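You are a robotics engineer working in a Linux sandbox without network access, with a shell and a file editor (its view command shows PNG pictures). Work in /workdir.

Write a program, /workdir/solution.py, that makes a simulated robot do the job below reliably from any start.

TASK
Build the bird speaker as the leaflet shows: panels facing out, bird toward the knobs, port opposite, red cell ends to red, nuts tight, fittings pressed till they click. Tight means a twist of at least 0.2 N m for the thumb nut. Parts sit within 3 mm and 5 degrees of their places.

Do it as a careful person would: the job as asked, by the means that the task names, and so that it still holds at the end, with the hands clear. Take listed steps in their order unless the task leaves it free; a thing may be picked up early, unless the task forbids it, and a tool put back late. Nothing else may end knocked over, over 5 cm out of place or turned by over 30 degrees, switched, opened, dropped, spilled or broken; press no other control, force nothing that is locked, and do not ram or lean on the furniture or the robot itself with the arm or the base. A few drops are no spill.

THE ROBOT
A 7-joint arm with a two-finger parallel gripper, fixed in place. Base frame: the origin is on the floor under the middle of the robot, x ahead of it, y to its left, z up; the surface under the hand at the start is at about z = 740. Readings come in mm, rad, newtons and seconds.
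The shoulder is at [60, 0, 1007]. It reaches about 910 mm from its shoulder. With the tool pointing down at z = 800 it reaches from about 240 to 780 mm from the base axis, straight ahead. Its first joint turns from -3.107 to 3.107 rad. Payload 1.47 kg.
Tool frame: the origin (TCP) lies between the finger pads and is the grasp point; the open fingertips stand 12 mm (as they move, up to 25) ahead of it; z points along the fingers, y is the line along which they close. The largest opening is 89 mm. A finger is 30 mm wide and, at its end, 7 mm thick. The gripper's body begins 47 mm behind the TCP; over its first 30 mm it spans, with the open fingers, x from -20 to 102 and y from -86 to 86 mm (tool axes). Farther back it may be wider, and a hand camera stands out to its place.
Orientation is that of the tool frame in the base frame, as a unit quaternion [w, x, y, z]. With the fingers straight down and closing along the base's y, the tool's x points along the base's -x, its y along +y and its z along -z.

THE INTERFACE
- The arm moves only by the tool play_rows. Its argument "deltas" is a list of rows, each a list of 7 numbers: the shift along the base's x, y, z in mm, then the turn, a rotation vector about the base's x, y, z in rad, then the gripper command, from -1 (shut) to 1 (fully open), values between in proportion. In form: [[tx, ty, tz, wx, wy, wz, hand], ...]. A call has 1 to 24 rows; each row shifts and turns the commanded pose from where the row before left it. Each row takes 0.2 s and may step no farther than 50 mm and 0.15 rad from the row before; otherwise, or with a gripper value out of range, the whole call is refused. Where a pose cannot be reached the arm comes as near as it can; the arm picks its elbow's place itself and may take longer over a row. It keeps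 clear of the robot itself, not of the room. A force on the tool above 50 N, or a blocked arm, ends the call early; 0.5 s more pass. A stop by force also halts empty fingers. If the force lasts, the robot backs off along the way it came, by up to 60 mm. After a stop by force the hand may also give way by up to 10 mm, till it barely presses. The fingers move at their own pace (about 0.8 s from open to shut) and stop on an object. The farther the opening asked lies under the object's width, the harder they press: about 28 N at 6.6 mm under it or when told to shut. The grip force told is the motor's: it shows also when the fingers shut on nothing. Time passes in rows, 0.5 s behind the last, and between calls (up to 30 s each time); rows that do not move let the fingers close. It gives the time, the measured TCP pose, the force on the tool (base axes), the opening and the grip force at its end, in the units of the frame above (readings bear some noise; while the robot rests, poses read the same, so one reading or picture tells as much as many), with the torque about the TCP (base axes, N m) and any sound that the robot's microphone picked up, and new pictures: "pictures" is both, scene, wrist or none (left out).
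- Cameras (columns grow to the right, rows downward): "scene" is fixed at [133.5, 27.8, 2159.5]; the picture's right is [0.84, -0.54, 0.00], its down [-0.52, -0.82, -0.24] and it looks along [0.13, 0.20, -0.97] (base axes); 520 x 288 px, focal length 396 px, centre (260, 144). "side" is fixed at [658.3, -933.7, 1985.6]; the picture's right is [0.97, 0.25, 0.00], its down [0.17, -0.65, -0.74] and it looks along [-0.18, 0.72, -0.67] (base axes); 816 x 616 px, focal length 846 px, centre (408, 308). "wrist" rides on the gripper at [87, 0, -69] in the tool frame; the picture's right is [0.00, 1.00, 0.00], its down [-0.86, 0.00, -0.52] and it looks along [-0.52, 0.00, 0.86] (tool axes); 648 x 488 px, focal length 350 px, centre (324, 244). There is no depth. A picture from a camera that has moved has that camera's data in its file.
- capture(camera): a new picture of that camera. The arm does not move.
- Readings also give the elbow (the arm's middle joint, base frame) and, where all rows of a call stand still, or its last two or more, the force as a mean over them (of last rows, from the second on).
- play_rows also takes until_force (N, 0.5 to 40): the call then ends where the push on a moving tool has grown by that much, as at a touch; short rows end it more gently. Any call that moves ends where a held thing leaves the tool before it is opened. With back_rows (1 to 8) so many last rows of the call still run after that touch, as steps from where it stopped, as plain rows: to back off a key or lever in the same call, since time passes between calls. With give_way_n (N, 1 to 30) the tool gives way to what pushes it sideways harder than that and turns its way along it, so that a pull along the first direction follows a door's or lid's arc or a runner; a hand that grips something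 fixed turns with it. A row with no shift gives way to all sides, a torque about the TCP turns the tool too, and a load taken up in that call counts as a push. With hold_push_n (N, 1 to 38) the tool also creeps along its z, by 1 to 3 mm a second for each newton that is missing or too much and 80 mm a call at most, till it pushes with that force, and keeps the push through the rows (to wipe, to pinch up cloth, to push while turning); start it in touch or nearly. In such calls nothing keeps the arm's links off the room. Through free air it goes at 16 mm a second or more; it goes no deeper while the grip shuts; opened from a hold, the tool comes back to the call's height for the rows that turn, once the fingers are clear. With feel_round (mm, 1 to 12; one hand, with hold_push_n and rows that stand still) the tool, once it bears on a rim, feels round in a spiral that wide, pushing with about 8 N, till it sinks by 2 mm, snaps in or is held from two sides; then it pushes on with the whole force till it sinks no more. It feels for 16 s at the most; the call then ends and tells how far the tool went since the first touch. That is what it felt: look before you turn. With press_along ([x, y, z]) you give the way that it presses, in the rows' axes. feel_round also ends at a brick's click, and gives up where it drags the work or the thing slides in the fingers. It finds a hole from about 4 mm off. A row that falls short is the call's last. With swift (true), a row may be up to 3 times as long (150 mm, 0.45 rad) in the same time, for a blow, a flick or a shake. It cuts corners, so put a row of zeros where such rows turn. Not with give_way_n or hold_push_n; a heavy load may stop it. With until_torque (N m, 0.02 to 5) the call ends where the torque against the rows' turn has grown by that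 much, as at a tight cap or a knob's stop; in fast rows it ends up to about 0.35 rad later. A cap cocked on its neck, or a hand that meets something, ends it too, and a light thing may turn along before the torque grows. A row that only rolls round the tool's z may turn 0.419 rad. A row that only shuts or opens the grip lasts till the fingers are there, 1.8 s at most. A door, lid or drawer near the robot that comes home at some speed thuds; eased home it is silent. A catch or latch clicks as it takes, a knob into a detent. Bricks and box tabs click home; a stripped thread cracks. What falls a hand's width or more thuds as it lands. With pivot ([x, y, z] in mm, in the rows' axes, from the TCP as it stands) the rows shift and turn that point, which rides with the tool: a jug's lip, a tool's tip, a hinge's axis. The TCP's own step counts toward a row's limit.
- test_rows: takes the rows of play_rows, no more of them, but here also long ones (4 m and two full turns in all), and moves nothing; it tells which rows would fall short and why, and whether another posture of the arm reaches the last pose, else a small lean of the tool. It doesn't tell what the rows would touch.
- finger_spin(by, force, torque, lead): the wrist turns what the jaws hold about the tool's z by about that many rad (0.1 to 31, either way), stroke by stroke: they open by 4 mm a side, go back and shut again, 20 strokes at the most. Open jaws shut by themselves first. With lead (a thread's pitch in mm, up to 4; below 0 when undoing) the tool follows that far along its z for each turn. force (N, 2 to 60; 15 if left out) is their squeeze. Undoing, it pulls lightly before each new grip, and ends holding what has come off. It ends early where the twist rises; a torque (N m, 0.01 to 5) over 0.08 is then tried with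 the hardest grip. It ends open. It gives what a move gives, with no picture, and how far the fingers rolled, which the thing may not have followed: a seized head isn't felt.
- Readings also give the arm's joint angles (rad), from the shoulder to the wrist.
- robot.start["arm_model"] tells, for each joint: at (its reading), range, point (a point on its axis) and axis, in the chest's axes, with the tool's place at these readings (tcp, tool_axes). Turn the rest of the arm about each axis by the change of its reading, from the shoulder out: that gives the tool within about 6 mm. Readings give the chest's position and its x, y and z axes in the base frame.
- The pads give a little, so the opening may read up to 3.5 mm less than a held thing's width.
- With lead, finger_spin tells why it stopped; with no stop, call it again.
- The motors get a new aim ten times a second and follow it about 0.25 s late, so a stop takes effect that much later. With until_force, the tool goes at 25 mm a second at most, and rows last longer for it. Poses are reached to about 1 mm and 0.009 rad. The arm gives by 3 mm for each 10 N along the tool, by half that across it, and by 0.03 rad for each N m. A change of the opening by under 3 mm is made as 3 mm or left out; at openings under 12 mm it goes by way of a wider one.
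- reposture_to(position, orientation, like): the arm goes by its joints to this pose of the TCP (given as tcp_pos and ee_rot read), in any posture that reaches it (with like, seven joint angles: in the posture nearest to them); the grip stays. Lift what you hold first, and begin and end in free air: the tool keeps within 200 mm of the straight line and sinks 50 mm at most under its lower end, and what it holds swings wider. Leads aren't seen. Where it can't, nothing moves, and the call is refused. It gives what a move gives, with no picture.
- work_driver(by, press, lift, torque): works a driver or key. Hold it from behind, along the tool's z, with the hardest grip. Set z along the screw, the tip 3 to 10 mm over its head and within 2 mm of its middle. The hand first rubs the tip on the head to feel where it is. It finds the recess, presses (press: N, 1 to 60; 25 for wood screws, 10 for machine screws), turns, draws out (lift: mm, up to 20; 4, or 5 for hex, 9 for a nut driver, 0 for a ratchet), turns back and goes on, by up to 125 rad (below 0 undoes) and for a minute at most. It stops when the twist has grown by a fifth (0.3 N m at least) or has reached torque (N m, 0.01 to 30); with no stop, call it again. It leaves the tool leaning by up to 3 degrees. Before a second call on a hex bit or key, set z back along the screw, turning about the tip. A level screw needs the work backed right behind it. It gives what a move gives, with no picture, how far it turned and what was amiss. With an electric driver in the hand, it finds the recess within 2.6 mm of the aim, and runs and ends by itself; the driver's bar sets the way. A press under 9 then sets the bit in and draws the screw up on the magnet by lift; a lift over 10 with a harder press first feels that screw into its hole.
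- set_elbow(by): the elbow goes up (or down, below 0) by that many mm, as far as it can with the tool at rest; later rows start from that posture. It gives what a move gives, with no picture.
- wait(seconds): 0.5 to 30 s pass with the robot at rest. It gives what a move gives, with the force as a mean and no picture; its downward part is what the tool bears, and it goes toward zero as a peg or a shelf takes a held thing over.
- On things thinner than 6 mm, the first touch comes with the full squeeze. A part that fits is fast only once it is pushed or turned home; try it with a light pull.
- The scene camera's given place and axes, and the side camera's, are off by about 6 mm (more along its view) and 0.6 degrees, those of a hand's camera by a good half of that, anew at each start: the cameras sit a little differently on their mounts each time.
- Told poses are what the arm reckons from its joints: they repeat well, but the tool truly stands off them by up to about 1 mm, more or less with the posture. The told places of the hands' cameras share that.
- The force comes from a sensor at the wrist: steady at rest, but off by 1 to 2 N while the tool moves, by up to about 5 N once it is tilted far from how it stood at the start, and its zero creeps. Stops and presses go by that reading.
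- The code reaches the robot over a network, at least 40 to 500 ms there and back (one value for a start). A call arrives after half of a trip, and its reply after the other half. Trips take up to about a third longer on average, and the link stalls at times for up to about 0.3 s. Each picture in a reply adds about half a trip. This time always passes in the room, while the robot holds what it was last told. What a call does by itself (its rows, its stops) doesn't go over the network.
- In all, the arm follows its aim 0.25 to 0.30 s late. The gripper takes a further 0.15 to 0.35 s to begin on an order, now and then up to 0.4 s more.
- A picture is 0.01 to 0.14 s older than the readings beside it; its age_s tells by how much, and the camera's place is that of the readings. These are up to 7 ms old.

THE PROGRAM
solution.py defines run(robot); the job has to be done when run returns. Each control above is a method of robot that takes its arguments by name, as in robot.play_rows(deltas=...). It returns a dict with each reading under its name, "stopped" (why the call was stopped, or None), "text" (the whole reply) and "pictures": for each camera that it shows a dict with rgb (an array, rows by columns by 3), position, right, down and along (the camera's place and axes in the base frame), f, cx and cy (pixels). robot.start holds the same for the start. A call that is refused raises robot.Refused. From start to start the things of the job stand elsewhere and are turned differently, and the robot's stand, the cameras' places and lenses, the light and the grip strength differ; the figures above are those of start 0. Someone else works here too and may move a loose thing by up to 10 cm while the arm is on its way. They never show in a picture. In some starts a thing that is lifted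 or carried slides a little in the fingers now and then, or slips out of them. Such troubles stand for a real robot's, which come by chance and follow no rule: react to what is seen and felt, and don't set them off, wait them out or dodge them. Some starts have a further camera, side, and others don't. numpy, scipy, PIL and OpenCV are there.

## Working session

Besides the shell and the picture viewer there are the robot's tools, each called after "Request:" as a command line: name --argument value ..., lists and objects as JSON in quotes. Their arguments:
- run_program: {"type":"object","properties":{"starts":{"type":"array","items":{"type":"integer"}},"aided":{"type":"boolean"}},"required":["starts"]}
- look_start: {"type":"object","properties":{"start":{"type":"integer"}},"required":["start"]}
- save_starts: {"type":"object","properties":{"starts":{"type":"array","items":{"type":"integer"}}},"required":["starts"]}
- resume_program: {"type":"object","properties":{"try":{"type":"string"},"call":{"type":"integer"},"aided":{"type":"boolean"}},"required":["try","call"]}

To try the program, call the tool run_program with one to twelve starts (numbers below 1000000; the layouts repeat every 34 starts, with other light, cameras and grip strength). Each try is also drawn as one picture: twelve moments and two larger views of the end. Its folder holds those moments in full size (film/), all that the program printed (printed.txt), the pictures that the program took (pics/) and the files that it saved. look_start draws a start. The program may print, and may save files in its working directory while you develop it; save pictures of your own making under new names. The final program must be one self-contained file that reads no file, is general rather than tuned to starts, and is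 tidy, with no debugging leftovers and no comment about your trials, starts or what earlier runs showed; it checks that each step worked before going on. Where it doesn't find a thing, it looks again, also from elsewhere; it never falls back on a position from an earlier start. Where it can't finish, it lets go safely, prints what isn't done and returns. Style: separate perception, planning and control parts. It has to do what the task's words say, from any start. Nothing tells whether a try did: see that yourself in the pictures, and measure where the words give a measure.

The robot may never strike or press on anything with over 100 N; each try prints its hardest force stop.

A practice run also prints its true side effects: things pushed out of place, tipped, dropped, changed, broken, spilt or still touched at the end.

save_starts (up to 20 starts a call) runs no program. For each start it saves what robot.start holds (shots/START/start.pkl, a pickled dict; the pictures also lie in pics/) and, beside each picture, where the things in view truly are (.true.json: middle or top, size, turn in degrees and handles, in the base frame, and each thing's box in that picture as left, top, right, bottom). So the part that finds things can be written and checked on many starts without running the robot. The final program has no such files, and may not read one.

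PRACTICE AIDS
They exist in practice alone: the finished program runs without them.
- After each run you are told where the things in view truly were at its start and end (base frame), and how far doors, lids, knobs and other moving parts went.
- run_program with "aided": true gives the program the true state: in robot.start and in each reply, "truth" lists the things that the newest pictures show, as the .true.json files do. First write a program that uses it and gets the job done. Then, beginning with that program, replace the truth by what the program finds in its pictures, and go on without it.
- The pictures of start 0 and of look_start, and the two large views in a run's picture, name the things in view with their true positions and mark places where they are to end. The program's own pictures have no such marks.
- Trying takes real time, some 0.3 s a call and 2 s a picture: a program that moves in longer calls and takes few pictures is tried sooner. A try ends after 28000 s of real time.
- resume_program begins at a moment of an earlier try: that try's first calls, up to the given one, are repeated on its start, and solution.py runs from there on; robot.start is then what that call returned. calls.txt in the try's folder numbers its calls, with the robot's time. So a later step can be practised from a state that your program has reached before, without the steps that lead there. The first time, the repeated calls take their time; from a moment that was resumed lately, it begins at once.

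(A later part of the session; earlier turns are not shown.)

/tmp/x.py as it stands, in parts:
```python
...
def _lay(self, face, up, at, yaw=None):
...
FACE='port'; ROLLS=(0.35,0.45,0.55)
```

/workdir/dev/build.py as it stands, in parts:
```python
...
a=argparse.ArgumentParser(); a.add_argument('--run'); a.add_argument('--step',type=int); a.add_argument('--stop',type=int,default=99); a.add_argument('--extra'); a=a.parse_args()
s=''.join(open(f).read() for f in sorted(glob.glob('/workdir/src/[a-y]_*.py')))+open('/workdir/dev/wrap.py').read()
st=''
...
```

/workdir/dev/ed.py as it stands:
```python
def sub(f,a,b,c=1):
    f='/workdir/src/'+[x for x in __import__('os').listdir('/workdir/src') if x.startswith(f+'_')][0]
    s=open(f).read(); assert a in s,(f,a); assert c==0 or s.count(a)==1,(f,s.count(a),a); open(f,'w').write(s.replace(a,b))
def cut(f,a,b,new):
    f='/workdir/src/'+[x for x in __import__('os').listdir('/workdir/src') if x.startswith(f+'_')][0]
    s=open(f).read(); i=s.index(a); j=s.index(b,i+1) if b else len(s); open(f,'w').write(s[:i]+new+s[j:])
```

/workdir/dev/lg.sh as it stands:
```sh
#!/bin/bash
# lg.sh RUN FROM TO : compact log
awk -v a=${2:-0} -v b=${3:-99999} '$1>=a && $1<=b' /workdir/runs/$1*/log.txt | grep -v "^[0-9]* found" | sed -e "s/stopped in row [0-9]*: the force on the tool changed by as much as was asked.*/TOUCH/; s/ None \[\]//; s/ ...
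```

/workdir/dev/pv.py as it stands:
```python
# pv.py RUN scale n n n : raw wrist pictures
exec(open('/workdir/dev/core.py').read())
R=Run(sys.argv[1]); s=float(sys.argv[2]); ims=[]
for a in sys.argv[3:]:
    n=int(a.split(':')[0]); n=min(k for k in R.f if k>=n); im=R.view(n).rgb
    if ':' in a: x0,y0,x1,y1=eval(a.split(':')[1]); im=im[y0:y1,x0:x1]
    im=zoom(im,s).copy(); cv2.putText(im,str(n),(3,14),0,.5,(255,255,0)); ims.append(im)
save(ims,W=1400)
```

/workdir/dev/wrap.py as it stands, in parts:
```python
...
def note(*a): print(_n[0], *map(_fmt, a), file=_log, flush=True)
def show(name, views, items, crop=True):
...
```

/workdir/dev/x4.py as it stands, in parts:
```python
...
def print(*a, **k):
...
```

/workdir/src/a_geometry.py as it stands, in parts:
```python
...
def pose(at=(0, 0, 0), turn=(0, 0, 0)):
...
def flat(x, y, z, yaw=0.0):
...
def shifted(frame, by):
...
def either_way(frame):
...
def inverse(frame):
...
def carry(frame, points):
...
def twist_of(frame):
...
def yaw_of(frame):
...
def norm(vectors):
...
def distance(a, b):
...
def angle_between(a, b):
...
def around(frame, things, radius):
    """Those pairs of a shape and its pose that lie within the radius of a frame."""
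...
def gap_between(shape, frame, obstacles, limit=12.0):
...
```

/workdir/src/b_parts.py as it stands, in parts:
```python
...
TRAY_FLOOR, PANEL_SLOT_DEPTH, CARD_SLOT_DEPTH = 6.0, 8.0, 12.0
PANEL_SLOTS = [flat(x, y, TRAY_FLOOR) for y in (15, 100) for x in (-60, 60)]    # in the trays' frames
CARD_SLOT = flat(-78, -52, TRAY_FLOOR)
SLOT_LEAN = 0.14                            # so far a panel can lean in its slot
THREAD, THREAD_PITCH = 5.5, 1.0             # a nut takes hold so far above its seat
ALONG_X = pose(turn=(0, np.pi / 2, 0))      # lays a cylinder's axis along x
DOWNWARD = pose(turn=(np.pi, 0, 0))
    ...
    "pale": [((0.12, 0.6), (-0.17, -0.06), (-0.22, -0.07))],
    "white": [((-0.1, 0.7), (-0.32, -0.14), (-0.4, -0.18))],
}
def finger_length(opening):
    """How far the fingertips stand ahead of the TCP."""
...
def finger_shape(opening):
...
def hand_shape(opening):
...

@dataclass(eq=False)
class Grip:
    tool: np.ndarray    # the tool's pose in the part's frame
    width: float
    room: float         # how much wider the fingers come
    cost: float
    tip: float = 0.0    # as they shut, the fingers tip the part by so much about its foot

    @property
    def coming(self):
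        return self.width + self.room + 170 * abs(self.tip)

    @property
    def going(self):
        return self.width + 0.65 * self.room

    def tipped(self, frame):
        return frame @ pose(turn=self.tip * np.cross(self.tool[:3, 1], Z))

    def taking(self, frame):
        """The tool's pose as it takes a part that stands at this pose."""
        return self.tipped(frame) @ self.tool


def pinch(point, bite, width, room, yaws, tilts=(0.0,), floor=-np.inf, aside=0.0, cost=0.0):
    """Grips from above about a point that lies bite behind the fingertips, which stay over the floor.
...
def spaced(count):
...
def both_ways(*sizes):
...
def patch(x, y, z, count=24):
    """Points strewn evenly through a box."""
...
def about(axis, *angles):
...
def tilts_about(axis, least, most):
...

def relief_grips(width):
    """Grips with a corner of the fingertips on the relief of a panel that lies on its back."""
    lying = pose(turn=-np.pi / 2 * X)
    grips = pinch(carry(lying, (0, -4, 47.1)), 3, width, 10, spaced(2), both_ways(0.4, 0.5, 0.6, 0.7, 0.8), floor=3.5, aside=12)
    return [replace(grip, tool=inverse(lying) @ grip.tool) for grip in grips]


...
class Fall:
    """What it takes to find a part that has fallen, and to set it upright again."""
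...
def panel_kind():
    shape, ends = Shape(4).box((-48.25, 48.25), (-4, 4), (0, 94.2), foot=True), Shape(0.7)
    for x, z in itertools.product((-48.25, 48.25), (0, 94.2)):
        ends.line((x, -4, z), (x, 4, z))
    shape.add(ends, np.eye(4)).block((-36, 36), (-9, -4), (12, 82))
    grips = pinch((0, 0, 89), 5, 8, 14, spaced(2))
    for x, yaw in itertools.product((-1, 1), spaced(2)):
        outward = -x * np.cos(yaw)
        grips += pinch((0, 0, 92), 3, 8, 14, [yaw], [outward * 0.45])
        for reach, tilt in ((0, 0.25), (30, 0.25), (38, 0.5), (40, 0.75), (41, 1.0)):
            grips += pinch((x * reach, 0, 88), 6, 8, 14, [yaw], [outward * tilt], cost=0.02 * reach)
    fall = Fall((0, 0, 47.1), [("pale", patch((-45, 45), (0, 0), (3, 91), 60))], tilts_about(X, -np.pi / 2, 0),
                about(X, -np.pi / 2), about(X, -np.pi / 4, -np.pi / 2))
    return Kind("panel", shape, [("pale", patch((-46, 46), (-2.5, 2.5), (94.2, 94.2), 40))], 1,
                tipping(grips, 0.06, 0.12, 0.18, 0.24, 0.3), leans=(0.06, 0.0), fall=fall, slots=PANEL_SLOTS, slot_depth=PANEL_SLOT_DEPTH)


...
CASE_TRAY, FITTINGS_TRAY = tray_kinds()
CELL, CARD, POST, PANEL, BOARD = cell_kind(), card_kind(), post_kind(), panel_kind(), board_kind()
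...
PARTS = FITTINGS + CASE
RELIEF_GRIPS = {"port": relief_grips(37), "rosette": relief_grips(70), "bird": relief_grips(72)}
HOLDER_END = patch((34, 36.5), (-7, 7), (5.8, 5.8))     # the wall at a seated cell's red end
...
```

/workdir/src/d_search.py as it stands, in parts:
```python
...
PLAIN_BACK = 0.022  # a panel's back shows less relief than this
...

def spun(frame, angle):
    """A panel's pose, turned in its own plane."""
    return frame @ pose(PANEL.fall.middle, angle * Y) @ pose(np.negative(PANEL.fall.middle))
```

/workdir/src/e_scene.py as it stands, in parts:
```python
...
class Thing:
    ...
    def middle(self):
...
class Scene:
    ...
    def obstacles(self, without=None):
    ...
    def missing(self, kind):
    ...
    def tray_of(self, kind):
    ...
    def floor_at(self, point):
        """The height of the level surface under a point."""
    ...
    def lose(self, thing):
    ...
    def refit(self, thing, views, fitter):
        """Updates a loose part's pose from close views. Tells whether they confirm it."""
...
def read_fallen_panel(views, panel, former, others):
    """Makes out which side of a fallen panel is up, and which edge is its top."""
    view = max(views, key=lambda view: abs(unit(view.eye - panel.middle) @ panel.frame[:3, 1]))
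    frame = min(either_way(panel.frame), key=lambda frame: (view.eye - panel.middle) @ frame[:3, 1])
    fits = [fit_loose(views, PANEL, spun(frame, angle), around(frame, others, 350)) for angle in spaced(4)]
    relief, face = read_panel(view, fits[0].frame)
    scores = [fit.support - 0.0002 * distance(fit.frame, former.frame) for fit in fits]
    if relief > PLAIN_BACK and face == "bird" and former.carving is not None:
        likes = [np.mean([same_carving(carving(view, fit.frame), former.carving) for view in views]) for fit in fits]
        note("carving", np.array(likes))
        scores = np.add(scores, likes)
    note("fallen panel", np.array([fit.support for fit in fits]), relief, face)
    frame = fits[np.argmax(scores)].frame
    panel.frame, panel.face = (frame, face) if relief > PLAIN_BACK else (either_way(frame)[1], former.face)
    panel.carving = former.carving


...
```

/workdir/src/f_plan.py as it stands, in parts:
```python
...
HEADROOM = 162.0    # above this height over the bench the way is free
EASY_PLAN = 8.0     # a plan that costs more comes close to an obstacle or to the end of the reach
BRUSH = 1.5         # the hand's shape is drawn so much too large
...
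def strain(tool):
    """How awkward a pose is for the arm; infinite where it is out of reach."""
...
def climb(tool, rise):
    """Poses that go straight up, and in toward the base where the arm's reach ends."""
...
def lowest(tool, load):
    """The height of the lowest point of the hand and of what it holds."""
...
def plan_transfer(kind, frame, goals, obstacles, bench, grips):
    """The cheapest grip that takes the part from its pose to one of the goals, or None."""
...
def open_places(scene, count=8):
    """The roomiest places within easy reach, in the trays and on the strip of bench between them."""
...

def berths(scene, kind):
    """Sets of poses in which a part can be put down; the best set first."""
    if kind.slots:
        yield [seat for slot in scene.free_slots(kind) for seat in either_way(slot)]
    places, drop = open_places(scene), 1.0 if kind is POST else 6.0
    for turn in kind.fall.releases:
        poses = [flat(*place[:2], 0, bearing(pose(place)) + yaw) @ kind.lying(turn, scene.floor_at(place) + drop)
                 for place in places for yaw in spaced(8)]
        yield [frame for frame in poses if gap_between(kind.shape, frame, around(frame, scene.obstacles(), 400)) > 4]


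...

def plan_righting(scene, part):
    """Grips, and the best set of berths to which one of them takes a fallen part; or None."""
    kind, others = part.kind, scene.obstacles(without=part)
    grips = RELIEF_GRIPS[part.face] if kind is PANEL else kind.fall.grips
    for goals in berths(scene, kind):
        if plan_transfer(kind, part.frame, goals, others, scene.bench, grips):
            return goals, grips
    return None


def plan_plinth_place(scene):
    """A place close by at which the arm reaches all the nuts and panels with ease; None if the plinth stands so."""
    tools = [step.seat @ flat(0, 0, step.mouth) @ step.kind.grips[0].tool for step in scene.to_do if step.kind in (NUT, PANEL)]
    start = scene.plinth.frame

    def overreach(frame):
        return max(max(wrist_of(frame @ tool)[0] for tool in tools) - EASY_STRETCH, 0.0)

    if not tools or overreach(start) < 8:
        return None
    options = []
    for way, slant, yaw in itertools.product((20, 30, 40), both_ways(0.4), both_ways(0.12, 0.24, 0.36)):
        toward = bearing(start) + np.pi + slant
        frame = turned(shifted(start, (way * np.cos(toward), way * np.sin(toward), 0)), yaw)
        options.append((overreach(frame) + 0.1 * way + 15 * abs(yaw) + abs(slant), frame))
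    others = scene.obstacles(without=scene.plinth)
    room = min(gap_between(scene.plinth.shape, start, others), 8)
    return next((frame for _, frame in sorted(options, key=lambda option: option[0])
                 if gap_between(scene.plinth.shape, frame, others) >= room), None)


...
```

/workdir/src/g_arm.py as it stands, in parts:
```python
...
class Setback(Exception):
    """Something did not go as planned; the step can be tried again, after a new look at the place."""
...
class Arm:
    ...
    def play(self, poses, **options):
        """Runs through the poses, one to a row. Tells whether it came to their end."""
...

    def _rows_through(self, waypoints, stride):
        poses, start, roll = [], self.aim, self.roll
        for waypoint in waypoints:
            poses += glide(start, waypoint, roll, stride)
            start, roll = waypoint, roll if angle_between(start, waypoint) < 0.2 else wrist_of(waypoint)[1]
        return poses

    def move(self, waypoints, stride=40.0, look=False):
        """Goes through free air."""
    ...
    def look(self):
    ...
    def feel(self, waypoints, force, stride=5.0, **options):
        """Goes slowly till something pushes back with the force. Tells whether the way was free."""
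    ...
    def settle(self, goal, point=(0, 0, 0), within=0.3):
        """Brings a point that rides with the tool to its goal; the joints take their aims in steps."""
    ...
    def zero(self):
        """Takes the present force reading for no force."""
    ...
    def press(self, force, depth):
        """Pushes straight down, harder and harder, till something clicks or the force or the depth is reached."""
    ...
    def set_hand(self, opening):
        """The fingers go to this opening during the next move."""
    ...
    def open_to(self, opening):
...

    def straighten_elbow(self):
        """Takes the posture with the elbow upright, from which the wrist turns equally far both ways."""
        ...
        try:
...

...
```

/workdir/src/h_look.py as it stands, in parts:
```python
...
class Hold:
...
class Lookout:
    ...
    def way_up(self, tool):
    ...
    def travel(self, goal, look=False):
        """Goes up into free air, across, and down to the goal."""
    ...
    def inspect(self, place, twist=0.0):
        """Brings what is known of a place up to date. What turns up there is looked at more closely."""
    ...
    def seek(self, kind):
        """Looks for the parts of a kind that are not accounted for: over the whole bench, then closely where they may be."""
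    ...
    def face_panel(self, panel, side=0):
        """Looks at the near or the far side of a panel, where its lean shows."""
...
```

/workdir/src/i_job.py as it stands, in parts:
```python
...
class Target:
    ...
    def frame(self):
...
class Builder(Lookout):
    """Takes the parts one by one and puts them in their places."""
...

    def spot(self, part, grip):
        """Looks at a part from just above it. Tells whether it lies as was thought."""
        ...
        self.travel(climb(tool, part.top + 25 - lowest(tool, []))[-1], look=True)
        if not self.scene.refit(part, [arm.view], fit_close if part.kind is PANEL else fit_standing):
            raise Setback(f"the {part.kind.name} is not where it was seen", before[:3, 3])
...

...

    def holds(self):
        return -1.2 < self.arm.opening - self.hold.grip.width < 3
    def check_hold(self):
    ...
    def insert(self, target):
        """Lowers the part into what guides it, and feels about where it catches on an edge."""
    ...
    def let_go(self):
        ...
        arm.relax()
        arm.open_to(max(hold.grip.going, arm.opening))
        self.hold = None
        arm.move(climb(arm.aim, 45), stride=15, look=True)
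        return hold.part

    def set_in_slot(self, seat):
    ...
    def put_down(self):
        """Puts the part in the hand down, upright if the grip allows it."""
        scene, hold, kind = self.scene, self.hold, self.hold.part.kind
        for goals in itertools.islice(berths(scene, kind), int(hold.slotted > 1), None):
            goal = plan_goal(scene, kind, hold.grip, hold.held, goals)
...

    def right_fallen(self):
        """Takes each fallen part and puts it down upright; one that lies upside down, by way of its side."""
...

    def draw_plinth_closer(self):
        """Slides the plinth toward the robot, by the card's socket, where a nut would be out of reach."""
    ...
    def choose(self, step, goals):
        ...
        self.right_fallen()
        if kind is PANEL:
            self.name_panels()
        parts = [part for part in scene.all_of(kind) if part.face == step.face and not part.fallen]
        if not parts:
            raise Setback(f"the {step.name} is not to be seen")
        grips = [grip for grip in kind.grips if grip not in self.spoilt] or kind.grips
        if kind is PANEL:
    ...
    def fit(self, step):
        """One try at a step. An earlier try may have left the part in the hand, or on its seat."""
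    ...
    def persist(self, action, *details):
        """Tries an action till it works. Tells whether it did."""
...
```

```bash
cd /workdir; python3 dev/pv.py 031 1.2 257:130,180,520,488 258:130,180,520,488 259:130,180,520,488 283:130,180,520,488 284:130,180,520,488 285:130,180,520,488; dev/lg.sh 031 295 320 | grep "search\|spot"
```

```text
299 search panel 0.76 [681. -16.9 745.3] 89.33
299 search panel 0.68 [681. -16.9 745.3] 89.33
316 search panel 0.40 [689.7 -16.7 746.7] 89.45
316 search panel 0.40 [689.7 -16.7 746.7] 89.45
316 spot 0.66 0.55 [0.7 -3.8 -0.3 | -0 0 0]
316 spot 0.65 0.91 [0.9 -2.0 -0.2 | 0 0 0]
316 spot 0.63 0.91 [2.6 -2.0 -0.1 | -0 0 0]
```

View /workdir/v/m.png

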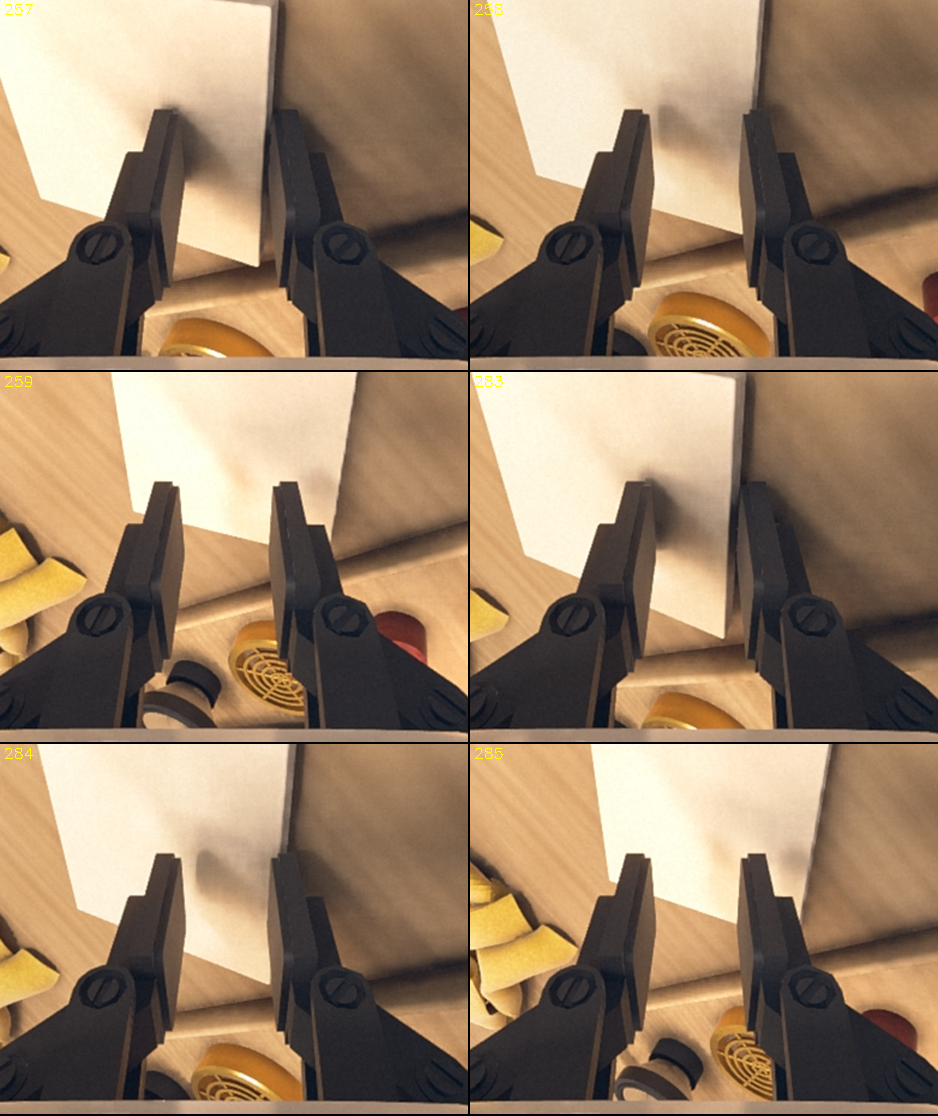

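```bash
cd /workdir; cat > dev/x7.py <<'E'

def _drag(self, xy, top, way, name):
    arm = self.arm
    tool = min(either_way(flat(*xy, top + finger_length(0), 0) @ DOWNWARD), key=strain)
    self.travel(shifted(tool, 12 * Z)); arm.settle(shifted(tool, 4 * Z)); arm.zero()
    arm.feel([shifted(tool, -12 * Z)], 4, stride=0.8); arm.press(12, 12)
    note(name, "PRESSED", arm.force, arm.tool[2, 3] - finger_length(0) - self.scene.bench)
    for k in range(5):
        arm.play([shifted(arm.aim, j * 1.0 * way) for j in (1, 2, 3)]); note("  drag", arm.force, norm(arm.force[:2]) / arm.force[2], arm.tool[:3, 3])
    arm.move([shifted(arm.aim, 25 * Z)])
def _test(self):
    arm, scene = self.arm, self.scene
    part = _lay(self, FACE, False, (665, -15))
    arm.open_to(0)
    _drag(self, (640, -85), scene.bench, X, "bench")
    _drag(self, part.middle[:2], scene.bench + 12, -X, "panel")
    arm.move(self.way_up(arm.aim)); scene.lose(part); self.inspect(part.middle)
    t = scene.trays[CASE_TRAY].frame
    # push the case tray by its near rim
    p = carry(t, (0, -118, 10)); tool = min(either_way(flat(*p[:2], p[2] + finger_length(0), yaw_of(t)) @ DOWNWARD), key=strain)
    self.travel(tool); arm.zero()
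    for k in range(9):
        arm.play([shifted(arm.aim, -j * 1.0 * t[:3, 1]) for j in (1, 2, 3)]); note("  tray", arm.force, arm.tool[:3, 3])
    arm.move(self.way_up(arm.aim))
Builder.run = _test
E
(cat dev/x5.py dev/x7.py; echo "FACE='port'") > /tmp/x.py; python3 dev/build.py --run 021_start0 --step 7 --extra /tmp/x.py; python3 dev/pv.py 031 .6 314 315 316
```

```text
resume at call 221
```

Request:
resume_program --try "021_start0" --call 221

```text
start 0: the program ran to its end; ended at 661 s after 87 calls; force stops 0; side effects: none; picture: runs/032_start0/film.png
truly, at the start (base frame, mm): speaker plinth middle [351.0, 387.0, 809.0], turned 163.0 degrees; corner post middle [12.0, 581.0, 796.0], turned -45.0 degrees; corner post middle [91.0, 584.0, 796.0], turned -154.0 degrees; corner post middle [152.0, 522.0, 796.0], turned 104.0 degrees; corner post middle [140.0, 454.0, 796.0], turned -45.0 degrees; bird panel middle [104.0, 631.0, 793.0], turned -45.0 degrees; port panel middle [193.0, 550.0, 793.0], turned -45.0 degrees; rosette panel middle [167.0, 695.0, 793.0], turned -45.0 degrees; rosette panel middle [252.0, 610.0, 793.0], turned -45.0 degrees; top board middle [599.0, 236.0, 761.0], turned -52.0 degrees; small loudspeaker middle [700.0, 169.0, 764.0], turned -52.0 degrees; brass grille middle [643.0, 122.0, 752.0], turned -52.0 degrees; amplifier card middle [484.0, 200.0, 771.0], turned -52.0 degrees; battery cell middle [548.0, 144.0, 755.0], turned -52.0 degrees; wooden knob middle [594.0, 75.0, 754.0], turned -52.0 degrees; battery cell middle [521.0, 123.0, 755.0], turned -52.0 degrees
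truly, at the end (base frame, mm): speaker plinth middle [351.0, 387.0, 809.0], turned 163.0 degrees; corner post middle [414.0, 402.0, 809.0], turned 164.0 degrees; corner post middle [382.0, 295.0, 809.0], turned 73.0 degrees; corner post middle [274.0, 327.0, 809.0], turned -17.0 degrees; corner post middle [306.0, 434.0, 809.0], turned -107.0 degrees; bird panel middle [95.0, 622.0, 793.0], turned -45.0 degrees; port panel middle [656.0, -15.0, 746.0], turned -94.0 degrees; rosette panel middle [160.0, 686.0, 793.0], turned -45.0 degrees; rosette panel middle [245.0, 601.0, 793.0], turned -45.0 degrees; top board middle [599.0, 237.0, 761.0], turned -52.0 degrees; small loudspeaker middle [699.0, 169.0, 764.0], turned -52.0 degrees; brass grille middle [643.0, 122.0, 752.0], turned -52.0 degrees; amplifier card middle [354.0, 400.0, 791.0], turned 164.0 degrees; battery cell middle [336.0, 335.0, 776.0], turned 164.0 degrees; wooden knob middle [593.0, 75.0, 754.0], turned -52.0 degrees; battery cell middle [344.0, 365.0, 777.0], turned 163.0 degrees
built 7
```

```bash
cd /workdir; dev/lg.sh 032 250 | grep -v "^[0-9]* \(spot\|held\|panel\|fallen\)" | head -60
```

```text
253 search panel 0.84 [670.9 -13.4 749.2] 89.61
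253 search panel 0.84 [670.9 -13.4 749.2] 89.61
253 LIES port [670.92 -13.4 749.22] [-0.01 -0.02 1. ] [ 1. -0.01 0.01]
265 bench PRESSED [-1.3 0.3 11.2] 0.67
266 drag [-6.9 1. 13.5] 0.52 [640.27 -85.35 765.55]
267 drag [-8.3 1. 14.4] 0.58 [642.57 -85.35 765.65]
268 drag [-8.4 0.2 13.6] 0.62 [645.47 -85.45 765.65]
269 drag [-8.6 0.5 13.9] 0.62 [648.57 -85.75 765.75]
270 drag [-8. 0.2 13.7] 0.58 [651.97 -85.75 765.65]
282 drag [ 4.2 0.2 10.7] 0.39 [670.07 -12.95 777.55]
283 drag [ 4.2 0.1 10.4] 0.40 [668.17 -13.35 777.65]
284 drag [ 2.3 0.6 11.3] 0.21 [663.37 -13.05 777.55]
285 drag [ 2. -0.2 11.2] 0.18 [660.67 -13.95 777.45]
286 drag [ 5.8 -0.9 10. ] 0.59 [658.97 -13.85 777.55]
291 search panel 0.69 [657.9 -16.2 749.9] 89.81
291 search panel 0.69 [657.9 -16.2 749.9] 89.81
296 search panel 0.73 [657.1 -16.5 749.2] 90.55
296 search panel 0.73 [657.1 -16.5 749.2] 90.55
299 tray [0.3 0. 0. ] [ 54.77 497.96 775.07]
300 tray [0.3 0. 0.2] [ 51.87 495.86 775.37]
301 tray [0. 0. 0.2] [ 50.57 494.26 775.37]
302 tray [0.1 0.4 0.3] [ 47.47 492.46 775.57]
303 tray [-0.1 0.3 0. ] [ 46.47 490.16 775.27]
304 tray [0.8 1.1 0.6] [ 43.57 488.36 775.37]
305 tray [1.8 1.2 0.5] [ 41.97 486.06 775.77]
306 tray [1.2 1.7 0.6] [ 40.17 483.96 776.47]
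307 tray [1. 2. 0.5] [ 37.77 481.96 775.17]
```

View /workdir/v/m.png

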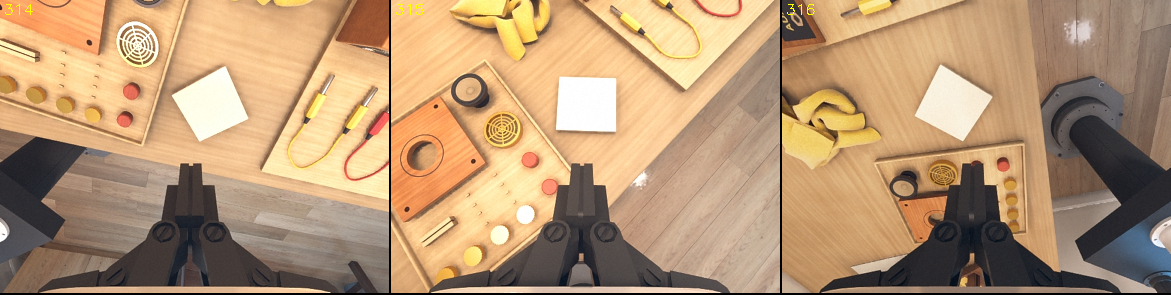

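```bash
cd /workdir; cp -r src dev/src_v4; python3 - <<'E'
import sys; sys.path.insert(0,'/workdir/dev')
from ed import *
# colours
sub('b','''    "white":''','''    "sunlit": [((0.12, 0.6), (-0.17, -0.06), (-0.22, -0.07)), ((0.15, 0.7), (-0.26, -0.12), (-0.34, -0.1))],
    "white":''')
sub('b','''Fall((0, 0, 47.1), [("pale", patch((-45, 45), (0, 0), (3, 91), 60))], tilts_about(X, -np.pi / 2, 0),
                about(X, -np.pi / 2), about(X, -np.pi / 4, -np.pi / 2))''','''Fall((0, 0, 47.1), [("sunlit", patch((-45, 45), (0, 0), (3, 91), 60))], tilts_about(X, -np.pi / 2, 0),
                about(X, -np.pi / 2, np.pi / 2), about(X, -np.pi / 4, -np.pi / 2))''')
sub('b','''    tip: float = 0.0    # as they shut, the fingers tip the part by so much about its foot
''','''    tip: float = 0.0    # as they shut, the fingers tip the part by so much about its foot
    light: bool = False     # on a low relief, which a hard grip would squeeze out
''')
cut('b','def relief_grips(width):','@dataclass(eq=False)\nclass Fall','''def spun(frame, angle):
    """A panel's pose, turned in its own plane."""
    return frame @ pose((0, 0, 47.1), angle * Y) @ pose((0, 0, -47.1))


def relief_grips(width, yaws, middle=47.1, cost=0.0):
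    """Grips on the relief of a panel that lies on its back, with the fingertips on its face."""
    lying = pose(turn=-np.pi / 2 * X)
    return [replace(grip, tool=inverse(lying) @ grip.tool, light=True)
            for grip in pinch(carry(lying, (0, -4, middle)), 0, width, 10, yaws, cost=cost)]


@dataclass(eq=False)
class Prise:
    """A grip on an edge of a lying panel. The fingers come at a slant, one under the edge and one
    on the face; as they raise the edge, the panel swings into line with them."""
    edge: np.ndarray    # in the panel's frame: on the edge's lower corner, y off the upper face, z outward
    quarter: int        # the quarter turns from the panel's top to this edge
    yaw: float          # 0 or a half turn of the hand
    bite: float         # how far the lower finger reaches past the corner
    reach: float        # how far from the edge the upper fingertip lands
    rock: float         # the upper finger rocks a panel on its relief by so much, which raises the edge
    cost: float

    @property
    def slant(self):
        return np.arccos(self.bite / np.hypot(self.reach, 8)) - np.arctan2(8, self.reach)

    @property
    def lands(self):
        """Whether the upper fingertip is set on the face before the fingers shut."""
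        return self.slant > 0.7

    def hand(self, edge, slant, over=0.0, under=0.0):
        """The tool's pose and opening on an edge, with so much room over and under it."""
        opening = self.bite * np.tan(slant) + 8 / np.cos(slant) + over + under
        centre = pose((0, under - opening / 2, self.bite - finger_length(opening)), self.yaw * Z)
        return edge @ pose(turn=-slant * X) @ DOWNWARD @ centre, opening

    def raised(self, frame, angle):
        """The edge's pose with the panel swung up by the angle."""
        rocked = frame @ self.edge @ pose((0, -4, -65), -self.rock * X) @ pose((0, 4, 65))
        return rocked @ pose(-95 * Z, -angle * X) @ pose((95 - 3 * angle) * Z)

    def arrival(self, frame):
        return self.hand(self.raised(frame, 0), self.slant, over=0.0 if self.lands else 4.0, under=4.0)

    def swing(self, frame, count):
        angles = self.slant * np.linspace(0, 1, count) ** 2
        return [self.hand(self.raised(frame, angle), self.slant - angle) for angle in angles]

    @property
    def grip(self):
        return Grip(self.hand(self.edge, 0.0)[0], 8, 14, 0.0)


@functools.cache
def prises(face_up):
    bites = [(bite, reach, 0.0) for bite in (9, 7, 5, 3.5, 2) for reach in (bite, 10, 14, 20, 30, 45, 62)]
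    bites = [entry for entry in bites if entry[1] <= 14] if face_up else bites + [(7, 78, 0.1), (5, 78, 0.1)]
    return [Prise(spun(flat(0, 0, 0, np.pi * face_up), quarter * np.pi / 2) @ pose((aside, -4, 94.2 + 1.15 * (quarter % 2))),
                  quarter, yaw, bite, reach, rock, 0.2 * (9 - bite) ** 1.7 + 0.03 * abs(aside) + 0.02 * reach + 15 * rock)
            for quarter, yaw, aside, (bite, reach, rock) in itertools.product(range(4), spaced(2), both_ways(15, 30), bites)]


''')
sub('b','''RELIEF_GRIPS = {"port": relief_grips(37), "rosette": relief_grips(70), "bird": relief_grips(72)}''',
'''RELIEF_GRIPS = {"port": relief_grips(36.7, spaced(24)), "bird": relief_grips(65.5, spaced(2), middle=45),
                "rosette": relief_grips(62.8, spaced(8) + np.pi / 8) + relief_grips(68, spaced(8), cost=1.0)}''')
sub('b','''CARD_SLOT = flat(-78, -52, TRAY_FLOOR)
''','''CARD_SLOT = flat(-78, -52, TRAY_FLOOR)
PERCHES = [flat(x, -21, TRAY_FLOOR + 4, np.pi) for x in (-60, 0, 60)]           # a panel's foot as it lies on the posts' pegs
''')
cut('d','\n\ndef spun(frame, angle):',None,'')
sub('e','''    scores = [fit.support - 0.0002 * distance(fit.frame, former.frame) for fit in fits]
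''','''    sided = [fit.frame if relief > PLAIN_BACK else either_way(fit.frame)[1] for fit in fits]
    scores = [fit.support - 0.04 * angle_between(frame, former.frame) for fit, frame in zip(fits, sided)]
''')
sub('e','''    frame = fits[np.argmax(scores)].frame
    panel.frame, panel.face = (frame, face) if relief > PLAIN_BACK else (either_way(frame)[1], former.face)
    panel.carving = former.carving
''','''    panel.frame, panel.carving = sided[np.argmax(scores)], former.carving
    panel.face = face if relief > PLAIN_BACK and not former.face else former.face
''')
sub('e','''if relief > PLAIN_BACK and face == "bird" and former.carving''','''if relief > PLAIN_BACK and former.face == "bird" and former.carving''')
sub('f','''    places, drop = open_places(scene)''','''    if kind is PANEL:
        others = [(thing.shape, thing.frame) for thing in scene.loose]
        for slope, angles in ((0.17, [0.0]), (0.6, spaced(4))):
            poses = [spun(scene.tray_of(kind).frame @ perch @ pose(turn=(slope - np.pi / 2) * X), angle) for perch in PERCHES for angle in angles]
            yield [frame for frame in poses if gap_between(kind.shape, frame, others) > 4]
    places, drop = open_places(scene)''')
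cut('f','def plan_righting(scene, part):','def plan_plinth_place','''def plan_righting(scene, part, spoilt):
    """The best set of berths to which a fallen part can be taken, and the grips for it; or None."""
    kind, others = part.kind, scene.obstacles(without=part)
    grips = [grip for grip in (RELIEF_GRIPS.get(part.face, []) if kind is PANEL else kind.fall.grips) if grip not in spoilt]
    for goals in berths(scene, kind):
        if plan_transfer(kind, part.frame, goals, others, scene.bench, grips):
            return goals, grips
    return None


def prise_cost(scene, prise, frame, others):
    """What it costs to come to a lying panel's edge and to swing it up."""
    tool, opening = prise.arrival(frame)
    tips = carry(tool, finger_shape(round(opening)).skin)
    low = tips[np.argmin(tips[:, 2])]
    gap = gap_between(hand_shape(round(opening)), tool, others, min(2 * (low[2] - scene.floor_at(low)), 12))
    if gap < 0:
        return np.inf
    start = tool @ pose(-25 * Z)
    swing = prise.swing(frame, 5)[1:]
    way = [(above, opening) for above in (tool @ pose(-12 * Z), start, *climb(start, scene.bench + HEADROOM - lowest(start, [])))]
    way += swing + [(above, 8) for above in climb(swing[-1][0], 100)]
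    for tool, opening in way:
        gap = gap_between(hand_shape(round(opening)), tool, others, gap)
        if gap < -BRUSH:
            return np.inf
    swept = min(gap_between(PANEL.shape, tool @ pose(-15 * Z) @ inverse(prise.grip.tool), others) for tool, _ in swing[-1:])
    return strain(swing[-1][0]) + 3 * (1 - gap / 12) ** 2 + 4 * max(0.0, 1 - gap) + max(0.0, -swept)


def plan_prise(scene, panel, quarters, spoilt, limit=np.inf):
    """The cheapest way to take a lying panel by one of these edges; None if none costs under the limit."""
    others, failures = around(panel.frame, scene.obstacles(without=panel), 520), [prise.quarter for prise in spoilt if isinstance(prise, Prise)]
    options = [(prise.cost + 4 * failures.count(prise.quarter) + strain(prise.arrival(panel.frame)[0]), prise)
               for prise in prises(bool(panel.frame[2, 1] < 0)) if prise.quarter in quarters and prise not in spoilt]
    best = None
    for cost, prise in sorted(options, key=lambda option: option[0]):
        if cost >= limit:
            break
        cost += prise_cost(scene, prise, panel.frame, others)
        if cost < limit:
            limit, best = cost, prise
    note("prise", limit, best and (best.quarter, best.bite, best.reach, round(best.slant, 2), best.rock))
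    return best


''')
sub('f','''def berths(scene, kind):
    """Sets of poses in which a part can be put down; the best set first."""
    if kind.slots:''','''def berths(scene, kind, slots=True):
    """Sets of poses in which a part can be put down; the best set first."""
    if kind.slots and slots:''')
sub('i','''        for goals in itertools.islice(berths(scene, kind), int(hold.slotted > 1), None):''','''        for goals in berths(scene, kind, slots=hold.slotted < 2):''')
cut('i','    def spot(self, part, grip):','        if not self.scene.refit(part, [arm.view]','''    def spot(self, part, tool, opening):
        """Looks at a part from just above the tool's pose. Tells whether it lies as was thought."""
        arm, before = self.arm, part.frame
        arm.set_hand(opening)
        self.travel(climb(tool, part.top + 25 - lowest(tool, []))[-1], look=True)
''')
cut('i','        arm.open_to(0)\n        error =','    def holds(self):','''        arm.open_to(0)
        return self.check_grip(part, grip, tool)

    def grasp_relief(self, part, grip):
        """Sets the fingertips on a panel's face and draws them along it, up to the relief."""
        arm = self.arm
        tool = grip.taking(part.frame)
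        arm.move([tool @ pose(-20 * Z)])
        arm.settle(tool @ pose(-6 * Z), within=0.8)
        arm.zero()
        arm.feel([tool @ pose(10 * Z)], 3, stride=1)
        arm.play([arm.aim] * 2)
        tips = arm.tool @ pose((finger_length(arm.opening) - 0.3 * norm(arm.force)) * Z)
        for opening, asked in ((grip.width + 4, grip.width + 4), (grip.width, grip.width - 3)):
            arm.set_hand(asked)
            arm.play([tips @ pose(-finger_length(opening) * Z)] * 3)
        return self.check_grip(part, grip, arm.tool)

    def check_grip(self, part, grip, tool):
        """Gives the part's pose in the hand, if the fingers have shut on it."""
        arm = self.arm
        error = twist_of(inverse(tool) @ arm.tool)
        note("grip", arm.opening, arm.reply["grip_force"], arm.force, error)
        if abs(arm.opening - grip.width) > 1.3:
            self.spoilt += [grip] * part.fallen
            arm.open_to(grip.coming)
            if part.kind in PARTS:
                self.scene.lose(part)
            raise Setback(f"the fingers missed the {part.kind.name}", part.frame[:3, 3])
        return pose((-error[0], 0, -error[2]), (0, -error[4], 0)) @ inverse(grip.tool)

    def lift(self, part, grip, held):
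        arm = self.arm
        self.hold = Hold(part, grip, held)
        self.scene.loose.remove(part)
        arm.feel([shifted(arm.aim, 15 * Z)], 25)
        self.fast_at = arm.clicks
        self.check_hold()

    def fetch(self, part, goals, grips):
        """Takes a part so that it can be brought to one of the goals; gives that goal."""
        scene = self.scene
        if part.kind is PANEL and not part.fallen:
            self.face_panel(part)
        for _ in range(3):
            plan = plan_transfer(part.kind, part.frame, goals, scene.obstacles(without=part), scene.bench, grips)
            if plan is None:
                raise Setback(f"no grip takes the {part.kind.name} to its place", part.frame[:3, 3])
            note("plan", plan.cost, plan.grip.cost, plan.grip.tip, np.arccos(-plan.grip.tool[2, 2]))
            if self.spot(part, plan.grip.taking(part.frame), plan.grip.coming):
                break
        self.lift(part, plan.grip, (self.grasp_relief if plan.grip.light else self.grasp)(part, plan.grip))
        return plan.goal

    def prise_up(self, panel, prise):
        """Pinches an edge of a lying panel and swings it up."""
        arm = self.arm
        self.spoilt.append(prise)
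        tool, opening = prise.arrival(panel.frame)
        if not self.spot(panel, tool @ pose(-25 * Z), opening):
            raise Setback("the panel has moved", panel.middle)
        tool, _ = prise.arrival(panel.frame)
        arm.move([tool @ pose(-25 * Z)])
        arm.settle(tool @ pose(-14 * Z), within=0.6)
        arm.zero()
        arm.feel([tool @ pose(4 * prise.lands * Z)], 4, stride=1.2)
        arm.play([arm.aim] * 2)
        late = carry(inverse(tool), arm.tool[:3, 3])[2] * tool[:3, 2]
        (pinching, width), *swing = [(shifted(tool, late), opening) for tool, opening in prise.swing(panel.frame, 16)]
        note("landed", twist_of(inverse(tool) @ arm.tool), arm.force)
        arm.set_hand(width - 7)
        arm.play([pinching] * 3, pictures="wrist")
        note("pinched", width, arm.opening, arm.reply["grip_force"], arm.force)
        if arm.opening > width - 5.5:
            arm.set_hand(0)
            for tool, _ in swing:
                arm.play([tool], pictures="wrist")
                note("  swing", _, arm.opening, arm.reply["grip_force"], arm.force, arm.hitch)
        self.lift(panel, prise.grip, self.check_grip(panel, prise.grip, arm.tool))
        self.spoilt.remove(prise)

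''')
sub('i','''        arm.open_to(max(hold.grip.going, arm.opening))
        self.hold = None
''','''        arm.open_to(max(hold.grip.going, arm.opening))
        self.hold = None
        if abs(arm.tool[2, 1]) > 0.5:   # one finger is under the part
            arm.move([arm.aim @ pose(-25 * Z)], stride=5)
''')
cut('i','    def right_fallen(self):','    def draw_plinth_closer','''    def take_fallen(self, part):
        """Takes up a fallen part. A panel is best taken by its top edge, else by its relief or by any edge."""
        scene, panel = self.scene, part.kind is PANEL
        prise = panel and plan_prise(scene, part, [0], self.spoilt, EASY_PLAN)
        righting = not prise and plan_righting(scene, part, self.spoilt)
        if righting:
            return self.fetch(part, *righting)
        prise = prise or panel and plan_prise(scene, part, range(4), self.spoilt)
        if prise:
            return self.prise_up(part, prise)
        scene.lose(part)
        raise Setback(f"the fallen {part.kind.name} cannot be taken up", part.middle)

    def right_fallen(self):
        """Puts each fallen part down upright; it may have to be taken several times on the way."""
        for _ in range(6):
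            part = max((part for part in self.scene.loose if part.fallen), key=lambda part: part.top, default=None)
            if part is None:
                return
            self.take_fallen(part)
            self.put_down()

''')
E
cat > dev/x8.py <<'E'

def _test(self):
    for face, up in CASES:
        part = _lay(self, face, up, (655, -15))
        def act():
            if self.hold: self.put_down()
            self.seek(PANEL); self.right_fallen()
            if self.scene.missing(PANEL) > 0: raise Setback("not seen")
        ok = self.persist(act); note("TEST", face, ok); print(face, ok)
        if not ok: break
Builder.run = _test
TRIES = 3
E
(cat dev/x5.py dev/x8.py; echo "CASES=[('port',False)]") > /tmp/x.py; python3 dev/build.py --run 021_start0 --step 7 --extra /tmp/x.py
```

```text
resume at call 221
```

Request:
resume_program --try "021_start0" --call 221

```text
start 0: the program ran to its end; ended at 564 s after 36 calls; force stops 0; side effects: spk port is still touched; picture: runs/033_start0/film.png
truly, at the start (base frame, mm): speaker plinth middle [351.0, 387.0, 809.0], turned 163.0 degrees; corner post middle [12.0, 581.0, 796.0], turned -45.0 degrees; corner post middle [91.0, 584.0, 796.0], turned -154.0 degrees; corner post middle [152.0, 522.0, 796.0], turned 104.0 degrees; corner post middle [140.0, 454.0, 796.0], turned -45.0 degrees; bird panel middle [104.0, 631.0, 793.0], turned -45.0 degrees; port panel middle [193.0, 550.0, 793.0], turned -45.0 degrees; rosette panel middle [167.0, 695.0, 793.0], turned -45.0 degrees; rosette panel middle [252.0, 610.0, 793.0], turned -45.0 degrees; top board middle [599.0, 236.0, 761.0], turned -52.0 degrees; small loudspeaker middle [700.0, 169.0, 764.0], turned -52.0 degrees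; brass grille middle [643.0, 122.0, 752.0], turned -52.0 degrees; amplifier card middle [484.0, 200.0, 771.0], turned -52.0 degrees; battery cell middle [548.0, 144.0, 755.0], turned -52.0 degrees; wooden knob middle [594.0, 75.0, 754.0], turned -52.0 degrees; battery cell middle [521.0, 123.0, 755.0], turned -52.0 degrees
truly, at the end (base frame, mm): speaker plinth middle [351.0, 387.0, 809.0], turned 163.0 degrees; corner post middle [414.0, 402.0, 809.0], turned 164.0 degrees; corner post middle [382.0, 295.0, 809.0], turned 73.0 degrees; corner post middle [274.0, 327.0, 809.0], turned -17.0 degrees; corner post middle [306.0, 434.0, 809.0], turned -107.0 degrees; bird panel middle [103.0, 630.0, 793.0], turned -45.0 degrees; port panel middle [668.0, -13.0, 749.0], turned -92.0 degrees; rosette panel middle [167.0, 695.0, 793.0], turned -45.0 degrees; rosette panel middle [252.0, 610.0, 793.0], turned -45.0 degrees; top board middle [599.0, 236.0, 761.0], turned -52.0 degrees; small loudspeaker middle [700.0, 169.0, 764.0], turned -52.0 degrees; brass grille middle [643.0, 122.0, 752.0], turned -52.0 degrees; amplifier card middle [354.0, 400.0, 791.0], turned 164.0 degrees; battery cell middle [336.0, 335.0, 776.0], turned 164.0 degrees; wooden knob middle [593.0, 75.0, 754.0], turned -52.0 degrees; battery cell middle [344.0, 365.0, 777.0], turned 163.0 degrees
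n check_grip
    self.spoilt += [grip] * part.fallen
                   ~~~~~~~^~~~~~~~~~~~~
TypeError: can't multiply sequence by non-int of type 'numpy.bool'

built 7
```

```bash
cd /workdir; W=170 dev/lg.sh 033 250 | grep -v "^[0-9]* \(panel\|fallen\)" | head -90
```

```text
251 search panel 1.15 [661.3 -15.1 749.2] 89.28
251 search panel 1.07 [661.3 -15.1 749.2] 89.28
251 LIES port [661.3 -15.09 749.13] [-0.01 -0.01 1. ] [-1. 0.04 -0.01]
251 prise 5.51 (0 7 78 np.float64(1.38) 0.1)
252 spot 0.80 0.88 [-0.1 -0.7 -0.1 | -11 4 8]
256 landed [0.4 -1.3 1.7 | 10 0 -2] [ 0.1 -0.6 3.6]
257 pinched 78.10 71.30 0.10 [-0.5 -0.5 1.5]
257 grip 71.30 0.10 [-0.5 -0.5 1.5] [0.0 -0.0 -0.0 | 0 0 0]
257 Traceback (most recent call last): File "solution.py" line 2657 in run try: b.run() ~~~~~^^ File "solution.py" line 2730 in _test ok = self.persist(act); note("TEST" 
```

```bash
cd /workdir; python3 dev/pv.py 033 1 252 257; grep -E "^25[3-7] " runs/033*/replies.txt | cut -c1-330
```

```text
253 play_rows {} 2 rows [  0.12   0.34 -18.67  -0.01   0.01   0.01] hand 0.85 -> t: 555.8 | tcp_pos: [649.6, -14.2, 788.3] | ee_rot: [0.036, -0.695, 0.717, -0.031] | force: [0.1, 0.1, 0.1] | moment: [-0.02, 0.03, 0.01] | width: 82.4 | grip_force: 0.0 | joint angles: [0.185, 0.581, -0.232, 1.826, 0.216, 0.663, 1.431] | elbow: [26
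254 play_rows {} 2 rows [  0.85  -0.   -11.35  -0.     0.    -0.  ] hand 0.85 -> t: 556.8 | tcp_pos: [650.0, -13.9, 775.8] | ee_rot: [0.036, -0.695, 0.717, -0.031] | force: [0.1, 0.4, 0.5] | moment: [-0.05, 0.03, 0.0] | width: 82.4 | grip_force: 0.0 | joint angles: [0.18, 0.607, -0.225, 1.824, 0.225, 0.639, 1.426] | elbow: [268.
255 play_rows {'until_force': 4.0} 15 rows [  1.82  -0.11 -17.55  -0.     0.    -0.  ] hand 0.85 -> t: 560.4 | tcp_pos: [653.1, -14.6, 761.0] | ee_rot: [0.038, -0.695, 0.717, -0.035] | force: [0.1, -0.3, 4.3] | moment: [-0.05, -0.15, 0.01] | width: 83.2 | grip_force: 1.7 | joint angles: [0.175, 0.642, -0.218, 1.819, 0.237, 0.602
256 play_rows {} 2 rows [0. 0. 0. 0. 0. 0.] hand 0.85 -> t: 561.4 | tcp_pos: [653.0, -14.6, 761.0] | ee_rot: [0.038, -0.695, 0.717, -0.035] | force: [0.2, -0.2, 4.1] | mean force: [0.12, -0.28, 4.14] | moment: [-0.06, -0.13, -0.01] | width: 82.8 | grip_force: 1.8 | joint angles: [0.175, 0.641, -0.218, 1.819, 0.237, 0.6, 1.419] |
257 play_rows {'pictures': 'wrist'} 3 rows [ 1.65 -0.08  3.81 -0.   -0.    0.  ] hand 0.60 -> t: 563.8 | tcp_pos: [655.8, -14.2, 766.7] | ee_rot: [0.039, -0.694, 0.718, -0.038] | force: [-0.4, -0.1, 2.0] | mean force: [-0.47, -0.13, 6.09] | moment: [0.0, -0.02, 0.01] | width: 71.3 | grip_force: 0.1 | joint angles: [0.18, 0.634, 
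```

View /workdir/v/m.png

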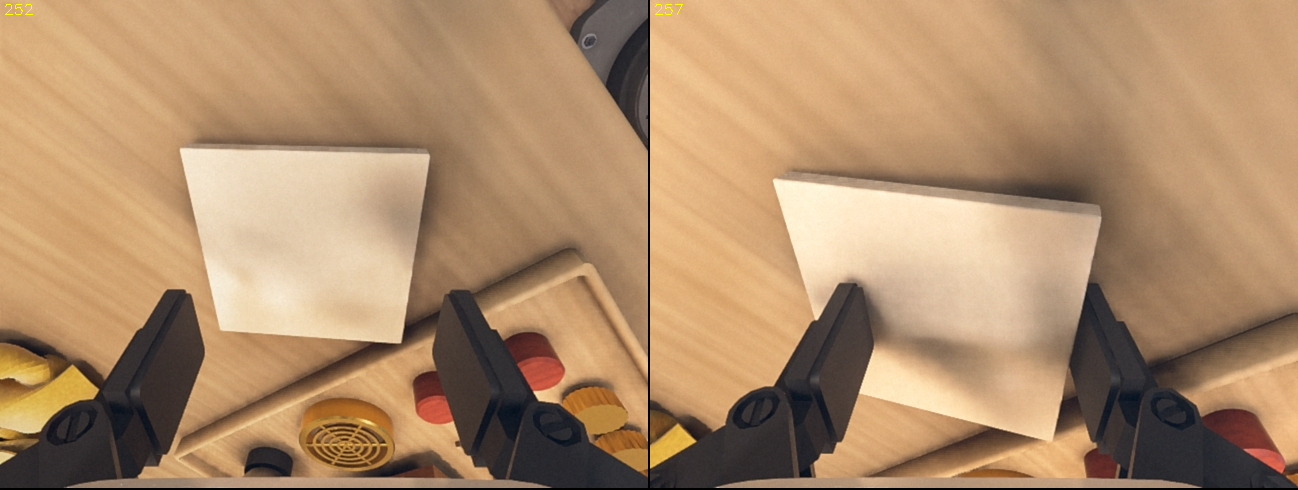

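```bash
cd /workdir; python3 - <<'E'
import sys; sys.path.insert(0,'/workdir/dev')
from ed import *
sub('i','''            self.spoilt += [grip] * part.fallen
''','''            self.spoilt += [grip] if part.fallen else []
''')
sub('b','''    def swing(self, frame, count):
        angles = self.slant * np.linspace(0, 1, count) ** 2
        return [self.hand(self.raised(frame, angle), self.slant - angle) for angle in angles]
''','''    def swing(self, frame):
        return [self.hand(self.raised(frame, angle), self.slant - angle) for angle in self.slant * np.linspace(0.2, 1, 5)]
''')
sub('f','prise.swing(frame, 5)[1:]','prise.swing(frame)')
sub('f','''    swept = min(gap_between(PANEL.shape, tool @ pose(-15 * Z) @ inverse(prise.grip.tool), others) for tool, _ in swing[-1:])
''','''    swept = gap_between(PANEL.shape, swing[-1][0] @ pose(-15 * Z) @ inverse(prise.grip.tool), others)
''')
cut('i','        late = carry(inverse(tool)','        self.lift(panel, prise.grip','''        note("landed", twist_of(inverse(tool) @ arm.tool), arm.force)
        if prise.lands:
            arm.wedge()
        arm.open_to(0)
        note("pinched", arm.opening, arm.reply["grip_force"], arm.force); show("pinched", [arm.look()], [])
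        rows = arm.rows_through([tool for tool, _ in prise.swing(panel.frame) if tool[2, 3] > arm.tool[2, 3] + 3], 6)
        for row in rows:
            arm.play([row])
            note("  swing", arm.opening, arm.reply["grip_force"], arm.force, arm.hitch)
        show("swung", [arm.look()], [])
''')
sub('g','_rows_through','rows_through',0)
sub('g','''    def straighten_elbow(self):''','''    def wedge(self):
        """Shuts the fingers step by step on a slanting panel, and yields upward to it, till they bind."""
        for opening in np.arange(self.opening - 5, 15, -4):
            self.open_to(opening)
            note("  wedge", opening, self.opening, self.reply["grip_force"], self.force)
            if self.opening > opening + 2:
                break
            for _ in range(3):
                if self.force[2] > 7:
                    self.play([shifted(self.aim, 0.3 * (self.force[2] - 5) * Z)] * 2)
                    note("     yield", self.opening, self.reply["grip_force"], self.force, self.tool[:3, 3])

    def straighten_elbow(self):''')
E
(cat dev/x5.py dev/x8.py; echo "CASES=[('port',False)]") > /tmp/x.py; python3 dev/build.py --run 021_start0 --step 7 --extra /tmp/x.py
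```

```text
resume at call 221
```

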